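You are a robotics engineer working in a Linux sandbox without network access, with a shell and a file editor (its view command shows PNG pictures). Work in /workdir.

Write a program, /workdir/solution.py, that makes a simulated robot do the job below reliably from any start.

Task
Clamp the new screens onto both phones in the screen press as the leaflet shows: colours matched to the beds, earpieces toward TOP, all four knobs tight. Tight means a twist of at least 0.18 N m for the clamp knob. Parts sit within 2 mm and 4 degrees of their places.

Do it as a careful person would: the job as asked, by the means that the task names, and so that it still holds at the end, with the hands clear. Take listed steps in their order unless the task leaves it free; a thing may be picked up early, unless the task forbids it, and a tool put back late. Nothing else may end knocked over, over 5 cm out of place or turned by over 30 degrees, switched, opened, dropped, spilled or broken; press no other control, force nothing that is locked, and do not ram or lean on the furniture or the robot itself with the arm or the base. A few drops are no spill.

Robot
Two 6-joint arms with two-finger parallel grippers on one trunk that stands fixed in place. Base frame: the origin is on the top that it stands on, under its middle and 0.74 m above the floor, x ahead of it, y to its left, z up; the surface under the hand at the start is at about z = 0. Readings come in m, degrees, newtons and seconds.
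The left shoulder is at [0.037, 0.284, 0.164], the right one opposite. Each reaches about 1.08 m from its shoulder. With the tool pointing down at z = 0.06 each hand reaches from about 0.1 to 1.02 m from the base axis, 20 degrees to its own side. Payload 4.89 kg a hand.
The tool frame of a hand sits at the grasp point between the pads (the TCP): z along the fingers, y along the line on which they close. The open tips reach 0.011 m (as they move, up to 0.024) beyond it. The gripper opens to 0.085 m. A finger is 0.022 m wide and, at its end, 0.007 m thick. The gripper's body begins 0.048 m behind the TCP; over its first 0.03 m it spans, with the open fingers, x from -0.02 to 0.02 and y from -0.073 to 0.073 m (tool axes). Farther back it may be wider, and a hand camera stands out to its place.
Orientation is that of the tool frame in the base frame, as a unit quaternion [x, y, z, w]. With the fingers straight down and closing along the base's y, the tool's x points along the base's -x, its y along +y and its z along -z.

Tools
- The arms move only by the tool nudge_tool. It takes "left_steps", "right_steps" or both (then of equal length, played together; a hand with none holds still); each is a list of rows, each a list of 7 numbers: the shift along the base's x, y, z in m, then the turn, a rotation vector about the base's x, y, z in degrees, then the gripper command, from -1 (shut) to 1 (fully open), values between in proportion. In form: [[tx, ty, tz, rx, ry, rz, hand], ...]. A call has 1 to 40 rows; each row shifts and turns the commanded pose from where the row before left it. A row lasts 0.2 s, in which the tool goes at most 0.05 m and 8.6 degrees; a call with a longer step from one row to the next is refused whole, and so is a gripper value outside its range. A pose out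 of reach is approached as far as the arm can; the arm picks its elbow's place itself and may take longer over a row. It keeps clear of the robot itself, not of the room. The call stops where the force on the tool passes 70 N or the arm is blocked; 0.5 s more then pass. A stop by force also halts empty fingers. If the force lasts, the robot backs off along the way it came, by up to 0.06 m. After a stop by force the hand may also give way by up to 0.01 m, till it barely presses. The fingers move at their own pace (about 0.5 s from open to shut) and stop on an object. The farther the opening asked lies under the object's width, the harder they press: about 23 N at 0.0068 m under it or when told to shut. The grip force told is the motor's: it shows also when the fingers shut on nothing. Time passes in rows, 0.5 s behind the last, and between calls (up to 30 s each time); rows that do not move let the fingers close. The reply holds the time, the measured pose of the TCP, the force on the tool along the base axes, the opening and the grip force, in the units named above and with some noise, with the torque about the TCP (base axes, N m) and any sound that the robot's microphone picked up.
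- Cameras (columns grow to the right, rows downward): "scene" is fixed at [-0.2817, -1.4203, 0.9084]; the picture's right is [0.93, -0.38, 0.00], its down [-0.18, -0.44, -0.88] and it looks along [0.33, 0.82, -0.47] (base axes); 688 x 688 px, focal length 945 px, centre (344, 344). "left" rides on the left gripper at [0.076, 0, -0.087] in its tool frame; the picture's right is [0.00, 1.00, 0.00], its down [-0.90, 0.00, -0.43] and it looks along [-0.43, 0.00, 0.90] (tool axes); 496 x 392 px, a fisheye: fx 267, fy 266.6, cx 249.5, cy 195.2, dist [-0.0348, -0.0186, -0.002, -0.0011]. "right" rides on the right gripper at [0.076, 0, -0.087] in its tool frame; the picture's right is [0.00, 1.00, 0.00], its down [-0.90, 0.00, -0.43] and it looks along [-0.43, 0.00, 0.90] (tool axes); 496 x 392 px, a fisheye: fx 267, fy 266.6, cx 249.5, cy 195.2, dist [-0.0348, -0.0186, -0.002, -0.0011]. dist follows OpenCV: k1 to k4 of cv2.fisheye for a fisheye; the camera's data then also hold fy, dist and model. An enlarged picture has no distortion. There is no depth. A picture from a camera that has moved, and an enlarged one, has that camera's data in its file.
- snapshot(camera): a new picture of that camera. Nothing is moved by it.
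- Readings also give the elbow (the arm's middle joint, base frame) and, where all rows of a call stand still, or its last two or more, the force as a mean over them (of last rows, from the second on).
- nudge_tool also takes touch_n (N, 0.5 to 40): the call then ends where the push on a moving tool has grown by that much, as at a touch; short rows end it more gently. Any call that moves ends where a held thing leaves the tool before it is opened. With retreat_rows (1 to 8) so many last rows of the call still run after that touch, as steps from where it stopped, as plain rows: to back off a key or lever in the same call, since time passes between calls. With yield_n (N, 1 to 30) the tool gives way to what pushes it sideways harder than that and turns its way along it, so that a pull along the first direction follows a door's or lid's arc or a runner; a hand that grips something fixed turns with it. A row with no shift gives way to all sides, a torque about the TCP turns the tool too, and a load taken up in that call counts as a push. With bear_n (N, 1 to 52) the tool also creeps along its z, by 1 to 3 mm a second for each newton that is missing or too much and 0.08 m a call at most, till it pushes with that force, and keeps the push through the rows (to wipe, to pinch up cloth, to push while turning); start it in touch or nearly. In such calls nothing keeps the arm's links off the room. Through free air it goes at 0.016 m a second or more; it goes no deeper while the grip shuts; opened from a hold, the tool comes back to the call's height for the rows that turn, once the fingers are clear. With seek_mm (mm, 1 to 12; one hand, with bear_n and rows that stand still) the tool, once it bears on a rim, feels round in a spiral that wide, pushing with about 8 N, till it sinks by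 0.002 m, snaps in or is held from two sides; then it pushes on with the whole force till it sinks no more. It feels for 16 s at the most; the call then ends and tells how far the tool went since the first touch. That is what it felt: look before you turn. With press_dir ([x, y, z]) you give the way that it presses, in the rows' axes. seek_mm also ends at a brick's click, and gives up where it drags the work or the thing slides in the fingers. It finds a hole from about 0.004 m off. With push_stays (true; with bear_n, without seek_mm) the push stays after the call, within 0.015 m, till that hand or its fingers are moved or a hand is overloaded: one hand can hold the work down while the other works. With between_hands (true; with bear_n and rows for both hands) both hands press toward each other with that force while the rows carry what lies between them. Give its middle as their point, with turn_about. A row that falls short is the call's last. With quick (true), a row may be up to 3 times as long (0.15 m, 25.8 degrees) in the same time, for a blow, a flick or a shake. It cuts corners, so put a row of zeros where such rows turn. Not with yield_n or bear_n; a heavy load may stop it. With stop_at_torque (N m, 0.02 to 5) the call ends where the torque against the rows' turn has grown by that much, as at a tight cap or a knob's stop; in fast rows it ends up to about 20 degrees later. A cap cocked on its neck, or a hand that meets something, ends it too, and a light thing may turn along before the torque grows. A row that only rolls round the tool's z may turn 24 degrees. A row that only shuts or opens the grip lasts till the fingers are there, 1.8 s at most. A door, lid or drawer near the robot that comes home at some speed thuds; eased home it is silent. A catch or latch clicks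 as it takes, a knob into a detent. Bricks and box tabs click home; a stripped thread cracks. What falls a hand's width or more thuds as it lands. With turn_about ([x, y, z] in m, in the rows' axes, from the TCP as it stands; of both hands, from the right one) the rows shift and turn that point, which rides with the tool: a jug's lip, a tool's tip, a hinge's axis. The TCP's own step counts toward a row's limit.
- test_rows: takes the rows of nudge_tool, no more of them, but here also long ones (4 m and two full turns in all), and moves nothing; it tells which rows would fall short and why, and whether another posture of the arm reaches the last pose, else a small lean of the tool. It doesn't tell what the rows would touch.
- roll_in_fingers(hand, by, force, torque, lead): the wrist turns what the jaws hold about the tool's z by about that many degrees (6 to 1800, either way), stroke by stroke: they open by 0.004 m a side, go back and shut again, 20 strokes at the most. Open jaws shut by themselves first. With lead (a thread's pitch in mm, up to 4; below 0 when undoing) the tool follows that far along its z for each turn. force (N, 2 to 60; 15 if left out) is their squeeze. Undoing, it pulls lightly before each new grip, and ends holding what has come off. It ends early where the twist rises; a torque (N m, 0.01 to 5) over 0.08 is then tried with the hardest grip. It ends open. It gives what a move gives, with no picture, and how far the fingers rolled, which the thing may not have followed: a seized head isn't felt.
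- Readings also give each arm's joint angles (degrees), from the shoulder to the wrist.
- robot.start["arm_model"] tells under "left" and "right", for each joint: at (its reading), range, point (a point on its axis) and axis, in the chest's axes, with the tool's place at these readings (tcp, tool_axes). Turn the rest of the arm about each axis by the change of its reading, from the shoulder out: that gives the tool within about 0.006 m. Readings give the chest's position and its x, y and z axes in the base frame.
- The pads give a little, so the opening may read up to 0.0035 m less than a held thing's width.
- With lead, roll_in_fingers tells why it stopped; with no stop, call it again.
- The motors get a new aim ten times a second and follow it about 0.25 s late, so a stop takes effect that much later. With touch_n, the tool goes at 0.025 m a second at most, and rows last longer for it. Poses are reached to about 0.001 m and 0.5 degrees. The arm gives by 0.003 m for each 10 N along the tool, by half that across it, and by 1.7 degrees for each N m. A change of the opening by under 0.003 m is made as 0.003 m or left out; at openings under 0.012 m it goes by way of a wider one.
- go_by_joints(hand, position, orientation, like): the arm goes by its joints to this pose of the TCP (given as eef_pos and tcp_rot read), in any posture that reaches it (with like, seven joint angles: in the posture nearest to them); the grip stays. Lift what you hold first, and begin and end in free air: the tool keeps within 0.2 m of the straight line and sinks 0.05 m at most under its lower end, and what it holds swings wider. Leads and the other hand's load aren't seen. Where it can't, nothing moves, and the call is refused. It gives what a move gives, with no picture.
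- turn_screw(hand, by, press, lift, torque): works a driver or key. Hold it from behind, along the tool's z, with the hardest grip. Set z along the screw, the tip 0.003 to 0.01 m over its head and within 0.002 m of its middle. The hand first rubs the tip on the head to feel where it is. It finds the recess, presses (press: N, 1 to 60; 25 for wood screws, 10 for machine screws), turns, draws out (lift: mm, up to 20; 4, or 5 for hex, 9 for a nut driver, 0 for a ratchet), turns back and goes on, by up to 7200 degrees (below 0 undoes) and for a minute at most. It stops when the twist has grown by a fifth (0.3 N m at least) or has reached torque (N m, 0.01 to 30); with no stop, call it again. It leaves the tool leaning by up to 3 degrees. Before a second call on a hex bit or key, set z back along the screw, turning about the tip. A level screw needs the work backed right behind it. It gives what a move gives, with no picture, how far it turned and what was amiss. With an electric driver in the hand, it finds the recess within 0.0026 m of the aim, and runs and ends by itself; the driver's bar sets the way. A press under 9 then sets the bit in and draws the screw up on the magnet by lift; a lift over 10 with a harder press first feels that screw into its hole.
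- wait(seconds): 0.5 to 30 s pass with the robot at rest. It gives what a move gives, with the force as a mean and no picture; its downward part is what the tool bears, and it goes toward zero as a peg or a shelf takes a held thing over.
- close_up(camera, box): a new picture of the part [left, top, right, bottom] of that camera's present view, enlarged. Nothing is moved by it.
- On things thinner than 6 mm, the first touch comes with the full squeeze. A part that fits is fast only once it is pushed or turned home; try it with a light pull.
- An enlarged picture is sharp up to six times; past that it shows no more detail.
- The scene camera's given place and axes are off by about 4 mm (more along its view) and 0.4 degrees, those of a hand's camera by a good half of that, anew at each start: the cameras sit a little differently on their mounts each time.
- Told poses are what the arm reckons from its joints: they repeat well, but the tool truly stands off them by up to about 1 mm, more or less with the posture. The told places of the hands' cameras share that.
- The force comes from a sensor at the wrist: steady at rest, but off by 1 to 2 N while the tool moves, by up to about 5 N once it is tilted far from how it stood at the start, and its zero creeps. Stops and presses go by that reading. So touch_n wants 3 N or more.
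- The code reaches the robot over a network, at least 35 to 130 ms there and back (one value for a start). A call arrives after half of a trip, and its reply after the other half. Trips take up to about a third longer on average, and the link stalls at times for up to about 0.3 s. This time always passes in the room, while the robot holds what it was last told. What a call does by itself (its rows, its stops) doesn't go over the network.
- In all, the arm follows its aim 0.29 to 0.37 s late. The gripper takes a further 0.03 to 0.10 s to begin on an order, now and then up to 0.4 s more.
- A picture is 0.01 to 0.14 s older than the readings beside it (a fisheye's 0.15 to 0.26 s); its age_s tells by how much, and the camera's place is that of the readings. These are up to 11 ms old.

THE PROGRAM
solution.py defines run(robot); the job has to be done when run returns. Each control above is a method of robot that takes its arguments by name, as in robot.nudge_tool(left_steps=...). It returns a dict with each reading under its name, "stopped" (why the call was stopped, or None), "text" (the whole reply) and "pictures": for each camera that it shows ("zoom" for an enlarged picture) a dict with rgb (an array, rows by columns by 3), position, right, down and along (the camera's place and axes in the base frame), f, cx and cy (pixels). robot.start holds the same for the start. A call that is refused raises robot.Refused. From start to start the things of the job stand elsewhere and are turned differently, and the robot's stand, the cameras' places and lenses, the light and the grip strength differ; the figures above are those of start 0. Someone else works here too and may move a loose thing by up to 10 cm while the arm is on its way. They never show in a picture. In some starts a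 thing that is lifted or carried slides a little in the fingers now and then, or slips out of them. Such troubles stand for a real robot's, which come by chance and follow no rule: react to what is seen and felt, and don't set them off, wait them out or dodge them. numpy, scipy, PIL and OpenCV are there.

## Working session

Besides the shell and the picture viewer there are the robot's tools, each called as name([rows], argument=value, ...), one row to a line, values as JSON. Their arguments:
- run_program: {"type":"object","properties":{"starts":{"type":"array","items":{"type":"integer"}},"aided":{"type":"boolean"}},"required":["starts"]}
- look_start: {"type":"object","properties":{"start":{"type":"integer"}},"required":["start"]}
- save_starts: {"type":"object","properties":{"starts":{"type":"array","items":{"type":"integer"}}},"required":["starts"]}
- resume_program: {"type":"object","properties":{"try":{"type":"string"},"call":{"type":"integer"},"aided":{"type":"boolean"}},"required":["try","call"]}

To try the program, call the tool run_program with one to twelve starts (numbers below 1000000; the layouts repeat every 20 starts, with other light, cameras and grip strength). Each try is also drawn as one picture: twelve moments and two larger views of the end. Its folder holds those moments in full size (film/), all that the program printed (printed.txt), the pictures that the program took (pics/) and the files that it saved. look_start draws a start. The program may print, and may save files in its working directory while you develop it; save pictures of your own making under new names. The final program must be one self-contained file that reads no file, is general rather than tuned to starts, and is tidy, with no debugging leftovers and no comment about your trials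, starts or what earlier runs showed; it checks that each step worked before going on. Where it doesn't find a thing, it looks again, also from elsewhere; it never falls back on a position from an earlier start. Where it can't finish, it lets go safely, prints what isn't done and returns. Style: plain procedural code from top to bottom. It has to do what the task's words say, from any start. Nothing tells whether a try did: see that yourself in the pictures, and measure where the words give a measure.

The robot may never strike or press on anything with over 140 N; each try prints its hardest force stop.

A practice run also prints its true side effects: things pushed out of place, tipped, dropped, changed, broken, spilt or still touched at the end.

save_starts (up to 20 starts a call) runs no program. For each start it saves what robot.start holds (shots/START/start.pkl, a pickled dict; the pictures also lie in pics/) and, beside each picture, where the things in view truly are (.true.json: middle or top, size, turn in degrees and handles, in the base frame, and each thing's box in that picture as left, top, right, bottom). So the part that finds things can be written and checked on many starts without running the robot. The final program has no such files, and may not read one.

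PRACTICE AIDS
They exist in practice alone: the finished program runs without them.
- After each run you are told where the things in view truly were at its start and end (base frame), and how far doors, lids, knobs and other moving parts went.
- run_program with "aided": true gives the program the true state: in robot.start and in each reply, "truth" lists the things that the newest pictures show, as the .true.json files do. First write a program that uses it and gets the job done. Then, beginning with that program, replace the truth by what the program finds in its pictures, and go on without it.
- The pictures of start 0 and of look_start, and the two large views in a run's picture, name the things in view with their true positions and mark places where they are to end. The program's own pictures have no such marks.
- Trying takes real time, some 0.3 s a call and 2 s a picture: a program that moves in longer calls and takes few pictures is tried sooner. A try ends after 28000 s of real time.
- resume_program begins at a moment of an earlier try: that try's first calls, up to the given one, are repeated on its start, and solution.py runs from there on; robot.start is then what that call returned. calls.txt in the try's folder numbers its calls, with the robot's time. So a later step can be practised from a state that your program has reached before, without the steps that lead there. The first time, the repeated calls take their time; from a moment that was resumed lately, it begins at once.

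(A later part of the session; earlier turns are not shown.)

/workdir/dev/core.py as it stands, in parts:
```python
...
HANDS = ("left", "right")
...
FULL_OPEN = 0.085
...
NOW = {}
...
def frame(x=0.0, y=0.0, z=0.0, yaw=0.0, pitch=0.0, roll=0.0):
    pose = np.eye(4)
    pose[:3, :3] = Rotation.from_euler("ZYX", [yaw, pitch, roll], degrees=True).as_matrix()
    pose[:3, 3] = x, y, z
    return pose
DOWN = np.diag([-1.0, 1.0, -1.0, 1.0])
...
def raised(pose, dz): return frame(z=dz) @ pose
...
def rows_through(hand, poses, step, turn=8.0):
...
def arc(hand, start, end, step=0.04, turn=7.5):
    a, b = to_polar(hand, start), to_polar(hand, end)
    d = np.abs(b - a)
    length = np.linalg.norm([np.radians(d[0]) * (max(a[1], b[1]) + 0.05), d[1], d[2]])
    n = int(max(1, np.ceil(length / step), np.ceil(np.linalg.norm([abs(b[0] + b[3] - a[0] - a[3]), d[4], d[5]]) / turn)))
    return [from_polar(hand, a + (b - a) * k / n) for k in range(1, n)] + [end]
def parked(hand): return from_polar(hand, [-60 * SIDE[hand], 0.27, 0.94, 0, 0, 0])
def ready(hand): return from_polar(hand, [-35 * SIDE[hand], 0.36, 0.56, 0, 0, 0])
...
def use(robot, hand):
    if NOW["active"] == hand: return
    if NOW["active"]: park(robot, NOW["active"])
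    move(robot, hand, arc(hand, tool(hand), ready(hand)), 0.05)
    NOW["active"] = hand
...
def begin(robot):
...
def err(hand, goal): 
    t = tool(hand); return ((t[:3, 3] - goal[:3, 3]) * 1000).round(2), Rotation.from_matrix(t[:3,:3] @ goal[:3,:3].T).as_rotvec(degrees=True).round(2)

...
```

```bash
cd /workdir; cat $(ls -d runs/* | tail -1)/printed.txt | sed 's/np.float64//g; s/phone //; s/clamp //' | tr -d "'()," | sort -k2,3 -s
```

```text
927
10 bar 0.157 0.544 209.0 0.157 L 135 0 -24 0.22 R None
6 bar 0.185 0.517 2.0 0.158 L -53 0 24 0.22 R None
4 bar 0.211 -0.311 -11.0 0.186 L 57 0 0 0.73 R 0 0 24 0.24
12 bar 0.219 -0.469 189.0 0.166 L -100 0 0 0.89 R -129 -0.025 -12 0.2
1 bar 0.236 0.556 -62.0 0.222 L -147 0 -12 0.2 R -129 0 24 0.9
9 bar 0.236 -0.376 1.0 0.181 L 69 0 0 0.8 R 25 0 12 0.19
12 bar 0.256 0.526 -62.0 0.223 L -145 -0.025 -12 0.2 R -129 0.025 12 0.9
17 bar 0.281 -0.318 -40.0 0.243 L 23 0 0 0.76 R -28 0.025 0 0.22
3 bar 0.283 -0.462 93.0 0.227 L 160 0.025 0 0.88 R 149 0 -12 0.21
9 bar 0.287 0.371 174.0 0.232 L 154 -0.025 0 0.22 R 109 0 0 0.81
14 bar 0.312 -0.326 128.0 0.269 L -170 0 0 0.78 R 137 0 0 0.23
3 black body 0.096 -0.172 -10.0 0.251 L 62 0.014 0 0.58 R -56 0.014 0 0.21
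19 black body 0.226 -0.283 13.0 0.215 L 78 0.014 0 0.71 R 8 0.014 15 0.26
3 black screen 0.08 -0.258 -10.0 0.163 L None R None
9 black screen 0.189 -0.245 -1.0 0.217 L 66 0.014 0 0.67 R -11 0.014 15 0.24
12 black screen 0.136 -0.23 6.0 0.205 L 76 0.014 0 0.64 R -14 0.014 15 0.21
19 black screen 0.246 -0.369 13.0 0.193 L 79 0.014 0 0.8 R 28 0.014 15 0.24
12 knob -0.001 -0.251 -67.0 0.18 L -49 0 -12 0.61 R 32 0 12 0.19
19 knob 0.136 0.309 -34.0 0.135 L -30 0 36 0.26 R 48 0 -12 0.68
12 knob 0.145 0.516 100.0 0.128 L -28 0 36 0.25 R None
6 knob 0.175 -0.259 16.0 0.198 L 0 0 0 0.68 R 34 0 12 0.21
13 knob 0.175 0.469 248.0 0.125 L -29 0 36 0.25 R None
16 knob 0.194 -0.338 -43.0 0.157 L -45 0 0 0.76 R 23 0 24 0.23
3 knob 0.224 -0.421 -82.0 0.164 L -90 0 0 0.85 R 24 0 24 0.23
1 knob 0.23 -0.235 -5.0 0.251 L 0 0 0 0.66 R 0 0 0 0.21
4 knob 0.232 0.439 73.0 0.173 L -25 0 24 0.25 R 0 0 0 0.87
7 knob 0.232 0.397 -61.0 0.174 L -25 0 24 0.25 R 45 0 0 0.82
5 knob 0.233 0.474 -17.0 0.181 L -33 0 12 0.19 R 0 0 -12 0.85
18 knob 0.235 -0.304 29.0 0.21 L 0 0 0 0.73 R 0 0 12 0.22
2 knob 0.247 0.38 -75.0 0.191 L -33 0 12 0.21 R 0 0 0 0.81
8 knob 0.259 0.525 175.0 0.225 L 0 0 12 0.24 R 0 0 -24 0.85
2 knob 0.266 -0.323 201.0 0.228 L 0 0 0 0.76 R 0 0 12 0.24
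9 knob 0.273 0.454 222.0 0.216 L 0 0 12 0.22 R 0 0 0 0.89
0 knob 0.276 0.567 219.0 0.261 L 0 0 0 0.22 R 0 0 -24 0.89
10 knob 0.283 0.534 2.0 0.25 L 0 0 0 0.21 R 0 0 -24 0.86
3 knob 0.285 0.494 -61.0 0.237 L 0 0 12 0.25 R 0 0 -12 0.88
19 knob 0.307 -0.528 61.0 0.27 L 0 0 -24 0.86 R 0 0 0 0.23
10 knob 0.323 -0.367 258.0 0.268 L 0 0 0 0.82 R 0 0 0 0.23
3 pressure plate 0.234 -0.287 -10.0 0.219 L 55 0.014 0 0.72 R -7 0.014 15 0.25
12 pressure plate 0.275 0.306 8.0 0.243 L 2 0.014 0 0.22 R -54 0.014 0 0.75
0 white body 0.212 0.332 -4.0 0.176 L -14 0.014 15 0.21 R -72 0.014 0 0.76
1 white body 0.209 0.283 7.0 0.202 L 5 0.014 15 0.23 R -59 0.014 0 0.71
2 white body 0.211 0.199 -6.0 0.268 L 19 0.014 0 0.24 R -69 0.014 0 0.62
4 white body 0.231 0.241 6.0 0.248 L 18 0.014 0 0.22 R -57 0.014 0 0.67
5 white body 0.235 0.238 12.0 0.252 L 25 0.014 0 0.22 R -51 0.014 0 0.67
6 white body 0.274 0.284 8.0 0.254 L 8 0.014 0 0.23 R -54 0.014 0 0.73
7 white body 0.165 0.223 -3.0 0.223 L 15 0.014 15 0.24 R -71 0.014 0 0.64
8 white body 0.23 0.3 -6.0 0.208 L -7 0.014 15 0.25 R -71 0.014 0 0.73
10 white body 0.266 0.304 -1.0 0.236 L -6 0.014 0 0.21 R -64 0.014 0 0.74
11 white body 0.228 0.303 6.0 0.205 L 0 0.014 15 0.24 R -60 0.014 0 0.73
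12 white body 0.133 0.197 8.0 0.235 L 31 0.014 15 0.22 R -62 0.014 0 0.61
13 white body 0.292 0.321 -2.0 0.252 L -10 0.014 0 0.23 R -64 0.014 0 0.77
14 white body 0.233 0.292 -2.0 0.215 L -3 0.014 15 0.25 R -67 0.014 0 0.72
15 white body 0.235 0.304 7.0 0.21 L 1 0.014 15 0.24 R -58 0.014 0 0.74
16 white body 0.265 0.327 -13.0 0.225 L -22 0.025 0 0.21 R -77 0.014 0 0.76
17 white body 0.217 0.303 6.0 0.196 L 0 0.014 15 0.22 R -60 0.014 0 0.73
18 white body 0.216 0.274 -5.0 0.214 L 0 0.014 15 0.25 R -70 0.014 0 0.7
0 white screen 0.219 0.42 -4.0 0.159 L -36 0.014 15 0.2 R 105 0.014 0 0.84
1 white screen 0.198 0.37 7.0 0.147 L 161 -0.025 -15 0.19 R 117 0 0 0.79
2 white screen 0.22 0.287 -6.0 0.208 L -4 0.014 15 0.25 R -72 0.014 0 0.71
3 white screen 0.19 0.242 -8.0 0.22 L 6 0.014 15 0.25 R -74 0.014 0 0.66
4 white screen 0.221 0.329 6.0 0.185 L -7 0.014 15 0.22 R -61 0.014 0 0.76
5 white screen 0.217 0.324 12.0 0.184 L -2 0.025 15 0.22 R -55 0.014 0 0.75
6 white screen 0.262 0.371 8.0 0.208 L -12 0.014 15 0.25 R -57 0.014 0 0.81
7 white screen 0.17 0.311 -3.0 0.155 L 171 -0.025 -15 0.19 R -73 0.014 0 0.73
8 white screen 0.239 0.387 -6.0 0.182 L -27 0.014 15 0.23 R -73 0.014 0 0.82
9 white screen 0.135 0.205 15.0 0.228 L 34 0.014 15 0.21 R -55 0.014 0 0.62
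10 white screen 0.267 0.392 -1.0 0.209 L -23 0.014 15 0.26 R -67 0.014 0 0.83
11 white screen 0.219 0.39 6.0 0.162 L -22 0.025 15 0.21 R 116 0.014 0 0.81
12 white screen 0.121 0.284 8.0 0.149 L None R -56 0.014 30 0.74
13 white screen 0.295 0.409 -2.0 0.235 L -32 0.014 0 0.21 R -66 0.014 0 0.85
14 white screen 0.236 0.38 -2.0 0.18 L -23 0.014 15 0.22 R -69 0.014 0 0.81
15 white screen 0.225 0.392 7.0 0.167 L -22 0.014 15 0.21 R -61 0.014 0 0.82
16 white screen 0.286 0.412 -13.0 0.226 L -42 0.025 0 0.21 R -78 0.014 0 0.85
17 white screen 0.207 0.391 6.0 0.15 L 155 -0.014 -15 0.19 R 115 0.014 0 0.81
18 white screen 0.223 0.361 -5.0 0.173 L -22 0.014 15 0.21 R -73 0.014 0 0.79
```

```bash
cd /workdir; sed -i 's/\[-60 \* SIDE\[hand\], 0.27, 0.94, 0, 0, 0\]/[-100 * SIDE[hand], 0.21, 0.93, 0, 0, 0]/' dev/core.py
cat dev/core.py > solution.py; cat >> solution.py <<'EOF'
def run(robot):
    begin(robot)
    for h in HANDS: print(err(h,parked(h)),NOW[h+'_joint angles'],NOW[h+'_elbow'])
    for h,TH in (('left',[(0.08,-0.258,-10),(0.06,-0.27,0),(0.136,-0.23,6),(0.07,-0.1,0)]),('right',[(0.121,0.284,8),(0.17,0.311,-3),(0.198,0.37,7),(0.06,0.27,0),(0.1,0.28,-10)])):
        use(robot,h)
        for x,y,yaw in TH:
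            print(h,x,y,yaw)
            for w in (0.067,0.061):
              for f in (0,180):
                s=''
                for o in (0.025,0.014,0,-0.014,-0.025):
                    NOW['grip'][h]=2*w/FULL_OPEN-1
                    g=frame(x,y,0.010,yaw+f)@frame(o,0,0.0195)@DOWN
                    rows=rows_through(h,arc(h,NOW['aim'][h],raised(g,0.1),0.1,25)+[g],0.2,40)
                    txt=robot.test_rows(**{h+'_steps':rows})['text']
                    s+=' | '+('ok' if 'every' in txt else txt.split('(row')[1].split(' m and')[0].replace('the arm would meet the','').replace('short by',''))
                print('  ',w,f,len(rows),s)
        NOW['grip'][h]=1.0
EOF
```

```text
(no output)
```

run_program(starts=[3], aided=true)

```text
start 3: the program ran to its end; ended at 34 s after 185 calls; force stops 0; side effects: none; picture: runs/010_start3/film.png
truly, at the start (base frame, m): white phone body middle [0.177, 0.155, 0.015], turned -98.0 degrees; white phone screen middle [0.19, 0.242, 0.012], turned -98.0 degrees; rubber pad middle [0.332, 0.133, 0.013], turned -98.0 degrees; pressure plate middle [0.344, 0.22, 0.014], turned -98.0 degrees; clamp bar middle [0.484, 0.367, 0.005], turned -18.0 degrees; black phone body middle [0.096, -0.172, 0.015], turned -100.0 degrees; black phone screen middle [0.08, -0.258, 0.012], turned -100.0 degrees; rubber pad middle [0.25, -0.2, 0.013], turned -100.0 degrees; pressure plate middle [0.234, -0.287, 0.014], turned -100.0 degrees; clamp bar middle [0.283, -0.462, 0.005], turned 3.0 degrees; clamp knob middle [0.354, 0.379, 0.01], turned 54.0 degrees; clamp knob middle [0.285, 0.494, 0.01], turned -151.0 degrees; clamp knob middle [0.224, -0.421, 0.01], turned -172.0 degrees; clamp knob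 middle [0.386, -0.359, 0.01], turned -64.0 degrees; press leaflet middle [0.545, 0.001, 0.133], turned -91.0 degrees; red phone middle [0.296, -0.73, 0.029], turned -90.0 degrees
truly, at the end (base frame, m): white phone body middle [0.177, 0.155, 0.015], turned -98.0 degrees; white phone screen middle [0.19, 0.242, 0.012], turned -98.0 degrees; rubber pad middle [0.332, 0.133, 0.013], turned -98.0 degrees; pressure plate middle [0.344, 0.22, 0.014], turned -98.0 degrees; clamp bar middle [0.484, 0.367, 0.005], turned -18.0 degrees; black phone body middle [0.096, -0.172, 0.015], turned -100.0 degrees; black phone screen middle [0.08, -0.258, 0.012], turned -100.0 degrees; rubber pad middle [0.25, -0.2, 0.013], turned -100.0 degrees; pressure plate middle [0.234, -0.287, 0.014], turned -100.0 degrees; clamp bar middle [0.283, -0.462, 0.005], turned 3.0 degrees; clamp knob middle [0.354, 0.379, 0.01], turned 54.0 degrees; clamp knob middle [0.285, 0.494, 0.01], turned -151.0 degrees; clamp knob middle [0.224, -0.421, 0.01], turned -172.0 degrees; clamp knob middle [0.386, -0.359, 0.01], turned -64.0 degrees; ribbed screen rest middle [0.165, -0.229, 0.006], turned -100.0 degrees; press leaflet middle [0.545, 0.001, 0.133], turned -91.0 degrees
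ose is now the measured one
right 0.121 0.284 8
   0.067 0 8  |  8:  robot's body;  0.017 |  8:  robot's body;  0.055 |  7:  other arm;  0.004 |  7:  other arm;  0.009 |  7:  other arm;  0.013
   0.067 180 8  |  7:  other arm;  0.012 |  7:  other arm;  0.009 |  7:  other arm;  0.003 |  8:  robot's body;  0.055 |  8:  robot's body;  0.017
   0.061 0 8  |  8:  robot's body;  0.017 |  8:  robot's body;  0.055 |  7:  other arm;  0.004 |  7:  other arm;  0.009 |  7:  other arm;  0.013
   0.061 180 8  |  7:  other arm;  0.012 |  7:  other arm;  0.009 |  7:  other arm;  0.003 |  8:  robot's body;  0.055 |  8:  robot's body;  0.017
right 0.17 0.311 -3
   0.067 0 8  | ok | ok | ok | ok |  8:  robot's body;  0.058
   0.067 180 8  |  8:  robot's body;  0.058 | ok | ok | ok | ok
   0.061 0 8  | ok | ok | ok | ok |  8:  robot's body;  0.058
   0.061 180 8  |  8:  robot's body;  0.058 | ok | ok | ok | ok
right 0.198 0.37 7
   0.067 0 9  | ok |  8:  other arm;  0.047 |  9:  other arm;  0.074 |  9:  other arm;  0.095 |  8:  other arm;  0.005
   0.067 180 8  |  9:  other arm;  0.07 |  9:  robot's body;  0.006 | ok | ok | ok
   0.061 0 9  | ok |  8:  other arm;  0.047 |  9:  other arm;  0.074 |  9:  other arm;  0.095 |  8:  other arm;  0.005
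   0.061 180 8  |  9:  other arm;  0.07 |  9:  robot's body;  0.006 | ok | ok | ok
right 0.06 0.27 0
   0.067 0 8  |  7:  other arm;  0.005 |  7:  other arm;  0.008 |  7:  other arm;  0.009 |  7:  other arm;  0.01 |  7:  other arm;  0.011
   0.067 180 8  |  7:  other arm;  0.009 |  7:  other arm;  0.01 |  7:  other arm;  0.01 |  7:  other arm;  0.007 |  7:  other arm;  0.004
   0.061 0 8  |  7:  other arm;  0.005 |  7:  other arm;  0.008 |  7:  other arm;  0.009 |  7:  other arm;  0.01 |  7:  other arm;  0.011
   0.061 180 8  |  7:  other arm;  0.009 |  7:  other arm;  0.01 |  7:  other arm;  0.01 |  7:  other arm;  0.007 |  7:  other arm;  0.004
right 0.1 0.28 -10
   0.067 0 8  |  8:  robot's body;  0.013 |  8:  robot's body;  0.048 |  8:  other arm;  0.097 |  7:  other arm;  0.011 |  7:  other arm;  0.019
   0.067 180 8  |  7:  other arm;  0.016 |  7:  other arm;  0.01 |  8:  other arm;  0.097 |  8:  robot's body;  0.048 |  8:  robot's body;  0.013
   0.061 0 8  |  8:  robot's body;  0.013 |  8:  robot's body;  0.048 |  8:  other arm;  0.097 |  7:  other arm;  0.011 |  7:  other arm;  0.019
   0.061 180 8  |  7:  other arm;  0.016 |  7:  other arm;  0.01 |  8:  other arm;  0.097 |  8:  robot's body;  0.048 |  8:  robot's body;  0.013
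```

```bash
cd /workdir; cat $(ls -d runs/* | tail -1)/printed.txt | head -20
```

```text
(array([ 0.23, -0.06, -0.6 ]), array([-0.15,  0.18,  0.02])) [99.7, -10.1, 0.0, 37.9, 28.0, 89.8, -0.3] [0.0659, 0.495, 0.582]
(array([-0.27,  0.16,  1.  ]), array([-0.31, -0.19,  0.07])) [100.1, -9.3, 0.0, 36.7, 27.1, 90.1, 0.0] [0.0651, -0.489, 0.583]
STOPPED stopped in row 2 (left hand): the arm was blocked; the commanded pose is now the measured one
left 0.08 -0.258 -10
   0.067 0 9  |  3:  robot's body;  0.023 |  3:  robot's body;  0.019 |  3:  robot's body;  0.016 |  3:  robot's body;  0.012 |  3:  robot's body;  0.009
   0.067 180 9  |  3:  robot's body;  0.04 |  3:  robot's body;  0.04 |  3:  robot's body;  0.042 |  3:  robot's body;  0.042 |  3:  robot's body;  0.042
   0.061 0 9  |  3:  robot's body;  0.023 |  3:  robot's body;  0.019 |  3:  robot's body;  0.016 |  3:  robot's body;  0.012 |  3:  robot's body;  0.009
   0.061 180 9  |  3:  robot's body;  0.04 |  3:  robot's body;  0.04 |  3:  robot's body;  0.042 |  3:  robot's body;  0.042 |  3:  robot's body;  0.042
left 0.06 -0.27 0
   0.067 0 9  |  3:  robot's body;  0.026 |  3:  robot's body;  0.024 |  3:  robot's body;  0.021 |  3:  robot's body;  0.018 |  3:  robot's body;  0.018
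   0.067 180 9  |  3:  robot's body;  0.048 |  3:  robot's body;  0.048 |  3:  robot's body;  0.048 |  3:  robot's body;  0.047 |  3:  robot's body;  0.047
   0.061 0 9  |  3:  robot's body;  0.026 |  3:  robot's body;  0.024 |  3:  robot's body;  0.021 |  3:  robot's body;  0.018 |  3:  robot's body;  0.018
   0.061 180 9  |  3:  robot's body;  0.048 |  3:  robot's body;  0.048 |  3:  robot's body;  0.048 |  3:  robot's body;  0.047 |  3:  robot's body;  0.047
left 0.136 -0.23 6
   0.067 0 9  |  3:  robot's body;  0.029 |  3:  robot's body;  0.027 |  3:  robot's body;  0.025 |  3:  robot's body;  0.022 |  3:  robot's body;  0.021
   0.067 180 9  |  3:  robot's body;  0.024 |  3:  robot's body;  0.024 |  3:  robot's body;  0.022 |  3:  robot's body;  0.021 |  3:  robot's body;  0.019
   0.061 0 9  |  3:  robot's body;  0.029 |  3:  robot's body;  0.027 |  3:  robot's body;  0.025 |  3:  robot's body;  0.022 |  3:  robot's body;  0.021
   0.061 180 9  |  3:  robot's body;  0.024 |  3:  robot's body;  0.024 |  3:  robot's body;  0.022 |  3:  robot's body;  0.021 |  3:  robot's body;  0.019
left 0.07 -0.1 0
   0.067 0 8  |  4:  robot's body;  0.084 |  4:  robot's body;  0.08 |  4:  robot's body;  0.077 |  4:  robot's body;  0.072 |  4:  robot's body;  0.068
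```

```bash
cd /workdir; ls; ls dev runs; cat dev/core.py
```

```text
dev
pics
runs
shots
solution.py
start0
dev:
bundle.py
core.py
geo.py
layouts.pkl
lib0.py
mont.py
ortho.py
tri.py

runs:
002_start1
003_start14
004_start1
005_start1
006_start1
007_start1
008_start1
009_start1
010_start3
import cv2
import numpy as np
from scipy.ndimage import gaussian_filter1d
from scipy.optimize import least_squares
from scipy.spatial.transform import Rotation

HANDS = ("left", "right")
SIDE = {"left": 1, "right": -1}
OTHER = {"left": "right", "right": "left"}
WRIST_BACK, WRIST_ASIDE = 0.242, 0.134
FULL_OPEN = 0.085
BED_Y, BED_Z, STUD_X, STUD_TOP = 0.046, 0.016, 0.084, 0.062
NOW = {}

def wrap(a): return (a + 180) % 360 - 180
def frame(x=0.0, y=0.0, z=0.0, yaw=0.0, pitch=0.0, roll=0.0):
    pose = np.eye(4)
    pose[:3, :3] = Rotation.from_euler("ZYX", [yaw, pitch, roll], degrees=True).as_matrix()
    pose[:3, 3] = x, y, z
    return pose
DOWN = np.diag([-1.0, 1.0, -1.0, 1.0])
def small(v):
    pose = np.eye(4)
    pose[:3, :3] = Rotation.from_rotvec(v[3:6], degrees=True).as_matrix()
    pose[:3, 3] = np.asarray(v[:3]) / 1000
    return pose
def apply(pose, points): return np.asarray(points) @ pose[:3, :3].T + pose[:3, 3]
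def angles(pose): return Rotation.from_matrix(pose[:3, :3]).as_euler("ZYX", degrees=True)
def raised(pose, dz): return frame(z=dz) @ pose
inv = np.linalg.inv

def note(reply):
    NOW.update({k: v for k, v in reply.items() if k.startswith(HANDS) or k in ('truth','clock')})
    return reply
def tool(hand):
    pose = np.eye(4)
    pose[:3, :3] = Rotation.from_quat(NOW[hand + "_tcp_rot"]).as_matrix()
    pose[:3, 3] = NOW[hand + "_eef_pos"]
    return pose
def rows_through(hand, poses, step, turn=8.0):
    rows, last = [], NOW["aim"][hand]
    for pose in poses:
        shift = pose[:3, 3] - last[:3, 3]
        spin = Rotation.from_matrix(pose[:3, :3] @ last[:3, :3].T).as_rotvec(degrees=True)
        n = int(max(1, np.ceil(np.linalg.norm(shift) / step), np.ceil(np.linalg.norm(spin) / turn)))
        rows += [[*map(float, shift / n), *map(float, spin / n), NOW["grip"][hand]]] * n
        last = pose
    return rows
def still(hand, n): return [[0, 0, 0, 0, 0, 0, NOW["grip"][hand]]] * n
def play(robot, hand, rows, **options):
    for i in range(0, len(rows), 40):
        reply = note(robot.nudge_tool(**{hand + "_steps": rows[i:i + 40]}, **options))
        aim = NOW["aim"][hand].copy()
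        for row in rows[i:i + 40]:
            aim[:3, :3] = Rotation.from_rotvec(row[3:6], degrees=True).as_matrix() @ aim[:3, :3]
            aim[:3, 3] += row[:3]
        NOW["aim"][hand] = aim
        if reply["stopped"] or "bear_n" in options or gap(aim, tool(hand))[0] > 0.004:
            NOW["aim"][hand] = tool(hand)
        if reply["stopped"]:
            print('STOPPED', reply['stopped'])
            break
    return reply
def move(robot, hand, poses, step=0.04):
    return play(robot, hand, rows_through(hand, poses, step) + still(hand, 2))
def gap(a, b):
    d = inv(a) @ b
    return np.linalg.norm(d[:3, 3]), np.degrees(Rotation.from_matrix(d[:3, :3]).magnitude())
def set_grip(robot, hand, opening):
    NOW["grip"][hand] = float(np.clip(2 * opening / FULL_OPEN - 1, -1, 1))
    return play(robot, hand, still(hand, 3))

def to_polar(hand, pose):
    wrist = pose[:3, 3] - WRIST_BACK * pose[:3, 2]
    dx, dy = wrist[:2] - NOW["base"][hand]
    out = np.sqrt(max(dx * dx + dy * dy - WRIST_ASIDE ** 2, 0))
    swing = np.degrees(np.arctan2(dy, dx) + SIDE[hand] * np.arctan2(WRIST_ASIDE, out))
    yaw, pitch, roll = angles(pose @ DOWN)
    return np.array([swing, out, wrist[2], wrap(yaw - swing), pitch, roll])
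def from_polar(hand, polar):
    swing, out, height, twist, pitch, roll = polar
    wrist = apply(frame(*NOW["base"][hand], 0, swing), [out, -SIDE[hand] * WRIST_ASIDE, height])
    return frame(*wrist, swing + twist, pitch, roll) @ DOWN @ frame(z=WRIST_BACK)
def arc(hand, start, end, step=0.04, turn=7.5):
    a, b = to_polar(hand, start), to_polar(hand, end)
    d = np.abs(b - a)
    length = np.linalg.norm([np.radians(d[0]) * (max(a[1], b[1]) + 0.05), d[1], d[2]])
    n = int(max(1, np.ceil(length / step), np.ceil(np.linalg.norm([abs(b[0] + b[3] - a[0] - a[3]), d[4], d[5]]) / turn)))
    return [from_polar(hand, a + (b - a) * k / n) for k in range(1, n)] + [end]
def parked(hand): return from_polar(hand, [-100 * SIDE[hand], 0.21, 0.93, 0, 0, 0])
def ready(hand): return from_polar(hand, [-35 * SIDE[hand], 0.36, 0.56, 0, 0, 0])
def park(robot, hand):
    here = tool(hand)
    up = raised(here, max(0, 0.15 - here[2, 3]))
    move(robot, hand, [up] + arc(hand, up, ready(hand)) + arc(hand, ready(hand), parked(hand)), 0.05)
def use(robot, hand):
    if NOW["active"] == hand: return
    if NOW["active"]: park(robot, NOW["active"])
    move(robot, hand, arc(hand, tool(hand), ready(hand)), 0.05)
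    NOW["active"] = hand
def travel(robot, hand, goal, height=0.12, step=0.04):
    here = NOW["aim"][hand]
    a = raised(here, max(0, height - here[2, 3])); b = raised(goal, max(0, height - goal[2, 3]))
    return move(robot, hand, [a] + arc(hand, a, b, step) + [goal], 0.05)

def camera_pose(picture):
    pose = np.eye(4)
    pose[:3, :3] = Rotation.from_matrix(np.c_[picture["right"], picture["down"], picture["along"]]).as_matrix()
    pose[:3, 3] = picture["position"]
    return pose
def project(view, points):
    local = apply(inv(view["pose"]), points)
    x, y, z = local[..., 0], local[..., 1], local[..., 2]
    if "dist" in view:
        r = np.hypot(x, y) + 1e-12
        t = np.minimum(np.arctan2(r, z), 1.4)
        scale = t * np.polyval([*view["dist"][::-1], 1], t * t) / r
    else:
        scale = 1 / np.maximum(z, 1e-6)
    return np.stack([view["cx"] + view["f"] * scale * x, view["cy"] + view.get("fy", view["f"]) * scale * y], -1)
LOG = []
def as_view(hand, picture, tag=''):
    told = camera_pose(picture)
    v = dict(picture, told=told, pose=told @ NOW["mount_fix"][hand], hand=hand, tool=tool(hand), tag=tag, truth=NOW.get('truth'), clock=NOW.get('clock'), width=NOW[hand+'_grip_width'])
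    LOG.append(v)
    return v
def snapshot(robot, hand, tag=''):
    return as_view(hand, note(robot.snapshot(camera=hand))["pictures"][hand], tag)
def close_up(robot, hand, points, tag=''):
    lens = dict(NOW["lens"][hand], pose=tool(hand) @ NOW["mount"][hand])
    uv = project(lens, points)
    height, width = lens["rgb"].shape[:2]
    lo = np.clip(uv.min(0) - 6, 0, [width - 40, height - 40]); hi = np.clip(uv.max(0) + 6, lo + 30, [width, height])
    return as_view(hand, note(robot.close_up(camera=hand, box=[int(v) for v in (*lo, *hi)]))["pictures"]["zoom"], tag)
def sample(image, uv):
    return cv2.remap(image, uv[..., 0].astype(np.float32), uv[..., 1].astype(np.float32), cv2.INTER_LINEAR)

def rectangle(x, y, z, length, width, corner, spacing=0.003):
    rows = []
    for s in (-1, 1):
        rows += [(x + t, y + s * width / 2, z, 0, s, 0) for t in np.linspace(-1, 1, int((length - 2*corner) / spacing) + 2) * (length / 2 - corner)]
        rows += [(x + s * length / 2, y + t, z, s, 0, 0) for t in np.linspace(-1, 1, int((width - 2*corner) / spacing * 2) + 2) * (width / 2 - corner)]
    return np.array(rows, float)
def circle(x, y, z, radius, n=24):
    return np.array([(x + radius * np.cos(a), y + radius * np.sin(a), z, np.cos(a), np.sin(a), 0) for a in np.arange(n) * 2 * np.pi / n])

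def find_edges(view, pose, outline, reach):
    """Per outline point: whether an edge lies within reach, its pixel, its normal in the picture (1/m)."""
    points, normals = apply(pose, outline[:, :3]), outline[:, 3:6] @ pose[:3, :3].T
    uv = project(view, points)
    across = (project(view, points + 1e-4 * normals) - uv) / 1e-4
    along = project(view, points + 1e-4 * np.cross(pose[:3, 2], normals)) - uv
    normal = np.c_[along[:, 1], -along[:, 0]] / np.linalg.norm(along, axis=1)[:, None]
    scale = np.abs((across * normal).sum(1))
    offsets = np.arange(-reach - 0.001, reach + 0.00101, 0.00005)
    image = cv2.GaussianBlur(view["rgb"].astype(np.float32), (0, 0), 0.7)
    profile = sample(image, uv[:, None] + across[:, None] * offsets[:, None])
    slope = np.linalg.norm(gaussian_filter1d(profile, 4, axis=1, order=1), axis=2)[:, 20:-20]
    offsets = offsets[20:-20]
    best = (slope * (1 - 0.5 * (offsets / reach) ** 2)).argmax(1)
    for _ in range(6):
        i = np.arange(len(best)); 
        best = best + (slope[i, np.minimum(best + 1, len(offsets) - 1)] > slope[i, best]) - (slope[i, np.maximum(best - 1, 0)] > slope[i, best])
    strength = slope[np.arange(len(best)), best] / 0.00005 / scale
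    inside = (uv > 4).all(1) & (uv < np.array(image.shape[1::-1]) - 5).all(1)
    good = inside & (strength > 4) & (best > 0) & (best < len(offsets) - 1)
    return good, uv + across * offsets[best][:, None], normal / scale[:, None]

def press_outline():
    return np.vstack([rectangle(0, s * BED_Y, BED_Z, *size, 0.006, 0.005) for s in (-1, 1) for size in ((0.112, 0.048), (0.088, 0.034))])
def calibrate(views, press):
    outline = press_outline()
    x = np.zeros(10)
    def state(x): return press @ small([*x[6:9], 0, 0, x[9]]), [dict(v, pose=v["told"] @ small(x[:6])) for v in views]
    for reach in (0.005, 0.003, 0.0015, 0.001):
        pose, seen = state(x)
        edges = [find_edges(v, pose, outline, reach) for v in seen]
        def misfit(x):
            pose, seen = state(x)
            return [1000 * ((project(v, apply(pose, outline[:, :3])) - uv) * n).sum(1)[good] for v, (good, uv, n) in zip(seen, edges)]
        prior = np.array([2, 2, 2, 0.3, 0.3, 0.3, 50, 50, 0.1, 20])
        x = least_squares(lambda x: np.r_[np.concatenate(misfit(x)), 0.2 * x / prior], x, loss="cauchy", f_scale=reach * 200).x
    print('calib', x.round(2), [(round(float(np.median(abs(r))), 2), len(r)) for r in misfit(x)])
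    return small(x[:6]), state(x)[0]
def corners(pose, length, width, z=0.0):
    return apply(pose, [(a * length / 2, b * width / 2, z) for a in (-1, 0, 1) for b in (-1, 0, 1)])
def measure_press(robot, hand, press):
    views = []
    swing = to_polar(hand, press @ DOWN)[0]
    for twist, back, z, tilt in ((0, 0, 0.26, 0), (-150, 0, 0.14, 0), (-75, 0, 0.14, 0), (75, 0, 0.14, 0), (150, 0, 0.14, 0), (None, -0.07, 0.14, 25), (None, 0, 0.14, 0)):
        yaw = angles(press)[0] if twist is None else swing + twist
        travel(robot, hand, frame(*press[:2, 3], z, yaw) @ frame(-back, pitch=tilt) @ DOWN)
        views.append(close_up(robot, hand, corners(press, 0.125, 0.15, BED_Z), 'calib'))
    NOW["mount_fix"][hand], NOW["press"][hand] = calibrate(views, press)
def begin(robot):
    NOW.clear()
    note(robot.start)
    NOW.update(aim={h: tool(h) for h in HANDS}, grip={h: 1.0 for h in HANDS}, active=None, press={}, mount_fix={h: np.eye(4) for h in HANDS},
               base={h: np.array(robot.start["arm_model"][h]["point"][0][:2]) for h in HANDS},
               lens={h: robot.start["pictures"][h] for h in HANDS},
               mount={h: inv(tool(h)) @ camera_pose(robot.start["pictures"][h]) for h in HANDS})
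    for h in HANDS:
        here = tool(h); up = raised(here, 0.42 - here[2, 3])
        move(robot, h, [up] + arc(h, up, parked(h)), 0.05)
import pickle
def dump(): pickle.dump((LOG, {k: v for k, v in NOW.items()}), open('log.pkl', 'wb'))
def err(hand, goal): 
    t = tool(hand); return ((t[:3, 3] - goal[:3, 3]) * 1000).round(2), Rotation.from_matrix(t[:3,:3] @ goal[:3,:3].T).as_rotvec(degrees=True).round(2)

def fit(view, pose, outline, sigma, reaches):
    x = np.zeros(6)
    for reach in reaches:
        good, uv, n = find_edges(view, pose @ small(x), outline, reach)
        def misfit(x): return 1000 * ((project(view, apply(pose @ small(x), outline[:, :3])) - uv) * n).sum(1)[good]
        x = least_squares(lambda x: np.r_[misfit(x), 0.2 * x / sigma], x, loss="cauchy", f_scale=reach * 200).x
    return pose @ small(x), (np.abs(misfit(x)) < 0.5).sum() / len(outline)
def settle(robot, hand, goal):
    for _ in range(4):
        miss = goal[:3, 3] - tool(hand)[:3, 3]
        if np.linalg.norm(miss[:2]) < 0.0003: break
        move(robot, hand, [frame(*(0.7 * miss)) @ NOW["aim"][hand]])
def show(p): return (p[:3,3]*1000).round(2).tolist()+angles(p).round(2).tolist()
def tip(w):
    return 0.011 + 0.05715 * (np.sqrt(1 - (w / 2 / 0.05715 - 0.087) ** 2) - 0.754)
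```

View /workdir/start0/pics/000_scene.png

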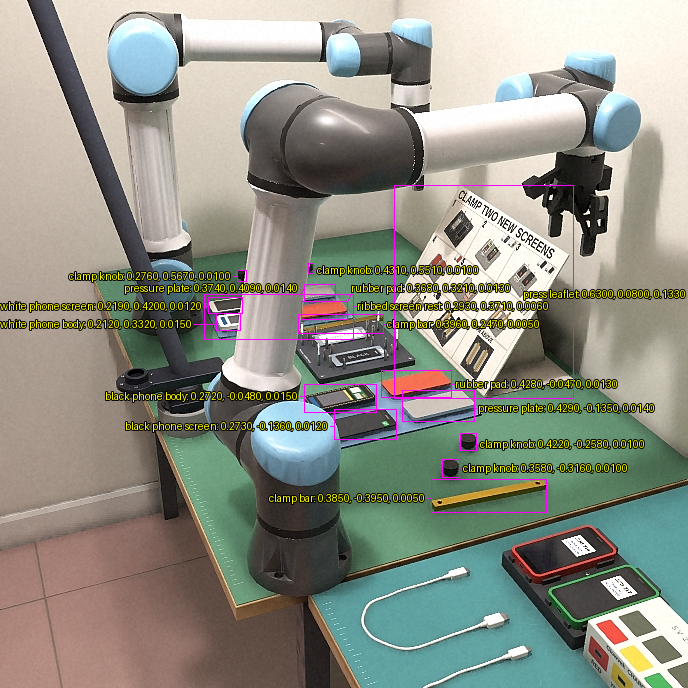

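```bash
cd /workdir; cat dev/mont.py; cat solution.py | tail -60; python3 -c "
import pickle
L=pickle.load(open('dev/layouts.pkl','rb'))
for t in L[1]: print(t)
"; ls pics | head -80
```

```text
import cv2,numpy as np
def mont(ims,name,cols=3,size=None):
    if size: ims=[cv2.resize(i,(size,int(size*i.shape[0]/i.shape[1])),interpolation=cv2.INTER_AREA) for i in ims]
    ims=[cv2.cvtColor(i,cv2.COLOR_GRAY2RGB) if i.ndim==2 else i for i in ims]
    H=max(i.shape[0] for i in ims); W=max(i.shape[1] for i in ims)
    rows=(len(ims)+cols-1)//cols
    o=np.zeros((rows*H,cols*W,3),np.uint8)
    for k,i in enumerate(ims): o[k//cols*H:k//cols*H+i.shape[0],k%cols*W:k%cols*W+i.shape[1]]=i
    cv2.imwrite('/workdir/pics/'+name+'.png',o[...,::-1])
    print('calib', x.round(2), [(round(float(np.median(abs(r))), 2), len(r)) for r in misfit(x)])
    return small(x[:6]), state(x)[0]
def corners(pose, length, width, z=0.0):
    return apply(pose, [(a * length / 2, b * width / 2, z) for a in (-1, 0, 1) for b in (-1, 0, 1)])
def measure_press(robot, hand, press):
    views = []
    swing = to_polar(hand, press @ DOWN)[0]
    for twist, back, z, tilt in ((0, 0, 0.26, 0), (-150, 0, 0.14, 0), (-75, 0, 0.14, 0), (75, 0, 0.14, 0), (150, 0, 0.14, 0), (None, -0.07, 0.14, 25), (None, 0, 0.14, 0)):
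        yaw = angles(press)[0] if twist is None else swing + twist
        travel(robot, hand, frame(*press[:2, 3], z, yaw) @ frame(-back, pitch=tilt) @ DOWN)
        views.append(close_up(robot, hand, corners(press, 0.125, 0.15, BED_Z), 'calib'))
    NOW["mount_fix"][hand], NOW["press"][hand] = calibrate(views, press)
def begin(robot):
    NOW.clear()
    note(robot.start)
    NOW.update(aim={h: tool(h) for h in HANDS}, grip={h: 1.0 for h in HANDS}, active=None, press={}, mount_fix={h: np.eye(4) for h in HANDS},
               base={h: np.array(robot.start["arm_model"][h]["point"][0][:2]) for h in HANDS},
               lens={h: robot.start["pictures"][h] for h in HANDS},
               mount={h: inv(tool(h)) @ camera_pose(robot.start["pictures"][h]) for h in HANDS})
    for h in HANDS:
        here = tool(h); up = raised(here, 0.42 - here[2, 3])
        move(robot, h, [up] + arc(h, up, parked(h)), 0.05)
import pickle
def dump(): pickle.dump((LOG, {k: v for k, v in NOW.items()}), open('log.pkl', 'wb'))
def err(hand, goal): 
    t = tool(hand); return ((t[:3, 3] - goal[:3, 3]) * 1000).round(2), Rotation.from_matrix(t[:3,:3] @ goal[:3,:3].T).as_rotvec(degrees=True).round(2)

def fit(view, pose, outline, sigma, reaches):
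    x = np.zeros(6)
    for reach in reaches:
        good, uv, n = find_edges(view, pose @ small(x), outline, reach)
        def misfit(x): return 1000 * ((project(view, apply(pose @ small(x), outline[:, :3])) - uv) * n).sum(1)[good]
        x = least_squares(lambda x: np.r_[misfit(x), 0.2 * x / sigma], x, loss="cauchy", f_scale=reach * 200).x
    return pose @ small(x), (np.abs(misfit(x)) < 0.5).sum() / len(outline)
def settle(robot, hand, goal):
    for _ in range(4):
        miss = goal[:3, 3] - tool(hand)[:3, 3]
        if np.linalg.norm(miss[:2]) < 0.0003: break
        move(robot, hand, [frame(*(0.7 * miss)) @ NOW["aim"][hand]])
def show(p): return (p[:3,3]*1000).round(2).tolist()+angles(p).round(2).tolist()
def tip(w):
    return 0.011 + 0.05715 * (np.sqrt(1 - (w / 2 / 0.05715 - 0.087) ** 2) - 0.754)
def run(robot):
    begin(robot)
    for h in HANDS: print(err(h,parked(h)),NOW[h+'_joint angles'],NOW[h+'_elbow'])
    for h,TH in (('left',[(0.08,-0.258,-10),(0.06,-0.27,0),(0.136,-0.23,6),(0.07,-0.1,0)]),('right',[(0.121,0.284,8),(0.17,0.311,-3),(0.198,0.37,7),(0.06,0.27,0),(0.1,0.28,-10)])):
        use(robot,h)
        for x,y,yaw in TH:
            print(h,x,y,yaw)
            for w in (0.067,0.061):
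              for f in (0,180):
                s=''
                for o in (0.025,0.014,0,-0.014,-0.025):
                    NOW['grip'][h]=2*w/FULL_OPEN-1
                    g=frame(x,y,0.010,yaw+f)@frame(o,0,0.0195)@DOWN
                    rows=rows_through(h,arc(h,NOW['aim'][h],raised(g,0.1),0.1,25)+[g],0.2,40)
                    txt=robot.test_rows(**{h+'_steps':rows})['text']
                    s+=' | '+('ok' if 'every' in txt else txt.split('(row')[1].split(' m and')[0].replace('the arm would meet the','').replace('short by',''))
                print('  ',w,f,len(rows),s)
        NOW['grip'][h]=1.0
{'name': 'white phone body', 'centre': [0.209, 0.283, 0.015], 'size': [0.057, 0.124, 0.008], 'yaw': -83.0, 'tilt': 0, 'foot_top_z': [0.011, 0.019], 'box': [440, -27, 481, 20]}
{'name': 'white phone screen', 'centre': [0.198, 0.37, 0.012], 'size': [0.057, 0.124, 0.003], 'yaw': -83.0, 'tilt': 0, 'foot_top_z': [0.011, 0.014]}
{'name': 'rubber pad', 'centre': [0.364, 0.303, 0.013], 'size': [0.057, 0.124, 0.004], 'yaw': -83.0, 'tilt': 0, 'foot_top_z': [0.011, 0.015], 'box': [448, 2, 506, 87]}
{'name': 'pressure plate', 'centre': [0.352, 0.391, 0.014], 'size': [0.057, 0.124, 0.006], 'yaw': -83.0, 'tilt': 0, 'foot_top_z': [0.011, 0.017], 'box': [469, 16, 511, 87]}
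{'name': 'clamp bar', 'centre': [0.236, 0.556, 0.005], 'size': [0.016, 0.19, 0.01], 'yaw': -152.0, 'tilt': 0, 'foot_top_z': [0.0, 0.01]}
{'name': 'black phone body', 'centre': [0.271, -0.047, 0.015], 'size': [0.057, 0.124, 0.008], 'yaw': -84.0, 'tilt': 0, 'foot_top_z': [0.011, 0.019], 'box': [309, -77, 380, -15]}
{'name': 'black phone screen', 'centre': [0.281, -0.135, 0.012], 'size': [0.057, 0.124, 0.003], 'yaw': -84.0, 'tilt': 0, 'foot_top_z': [0.011, 0.014], 'box': [266, -78, 318, -25]}
{'name': 'rubber pad', 'centre': [0.426, -0.03, 0.013], 'size': [0.057, 0.124, 0.004], 'yaw': -84.0, 'tilt': 0, 'foot_top_z': [0.011, 0.015], 'box': [329, -16, 389, 64]}
{'name': 'pressure plate', 'centre': [0.436, -0.117, 0.014], 'size': [0.057, 0.124, 0.006], 'yaw': -84.0, 'tilt': 0, 'foot_top_z': [0.011, 0.017], 'box': [280, -18, 330, 60]}
{'name': 'clamp bar', 'centre': [0.539, -0.34, 0.005], 'size': [0.016, 0.19, 0.01], 'yaw': -46.0, 'tilt': 0, 'foot_top_z': [0.0, 0.01], 'box': [104, 36, 210, 136]}
{'name': 'clamp knob', 'centre': [0.32, 0.578, 0.01], 'size': [0.028, 0.028, 0.02], 'yaw': -170.0, 'tilt': 0, 'foot_top_z': [0.0, 0.021]}
{'name': 'clamp knob', 'centre': [0.486, 0.459, 0.01], 'size': [0.028, 0.028, 0.02], 'yaw': -92.0, 'tilt': 0, 'foot_top_z': [0.0, 0.021], 'box': [504, 101, 515, 119]}
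{'name': 'clamp knob', 'centre': [0.23, -0.235, 0.01], 'size': [0.028, 0.028, 0.02], 'yaw': -95.0, 'tilt': 0, 'foot_top_z': [0.0, 0.021], 'box': [216, -80, 237, -68]}
{'name': 'clamp knob', 'centre': [0.402, -0.372, 0.01], 'size': [0.028, 0.028, 0.02], 'yaw': 55.0, 'tilt': 0, 'foot_top_z': [0.0, 0.021], 'box': [126, -1, 151, 21]}
{'name': 'press leaflet', 'centre': [0.639, 0.177, 0.133], 'size': [0.42, 0.193, 0.265], 'yaw': -88.0, 'tilt': 0, 'foot_top_z': [0.0, 0.265], 'box': [336, 82, 523, 298]}
{'name': 'ribbed screen rest', 'centre': [0.281, 0.337, 0.006], 'size': [0.176, 0.296, 0.011], 'yaw': -83.0, 'tilt': 0, 'foot_top_z': [0.0, 0.011], 'box': [408, -46, 514, 97]}
a.png
b.png
m.png
m0.png
m1.png
m2.png
m3.png
m4.png
```

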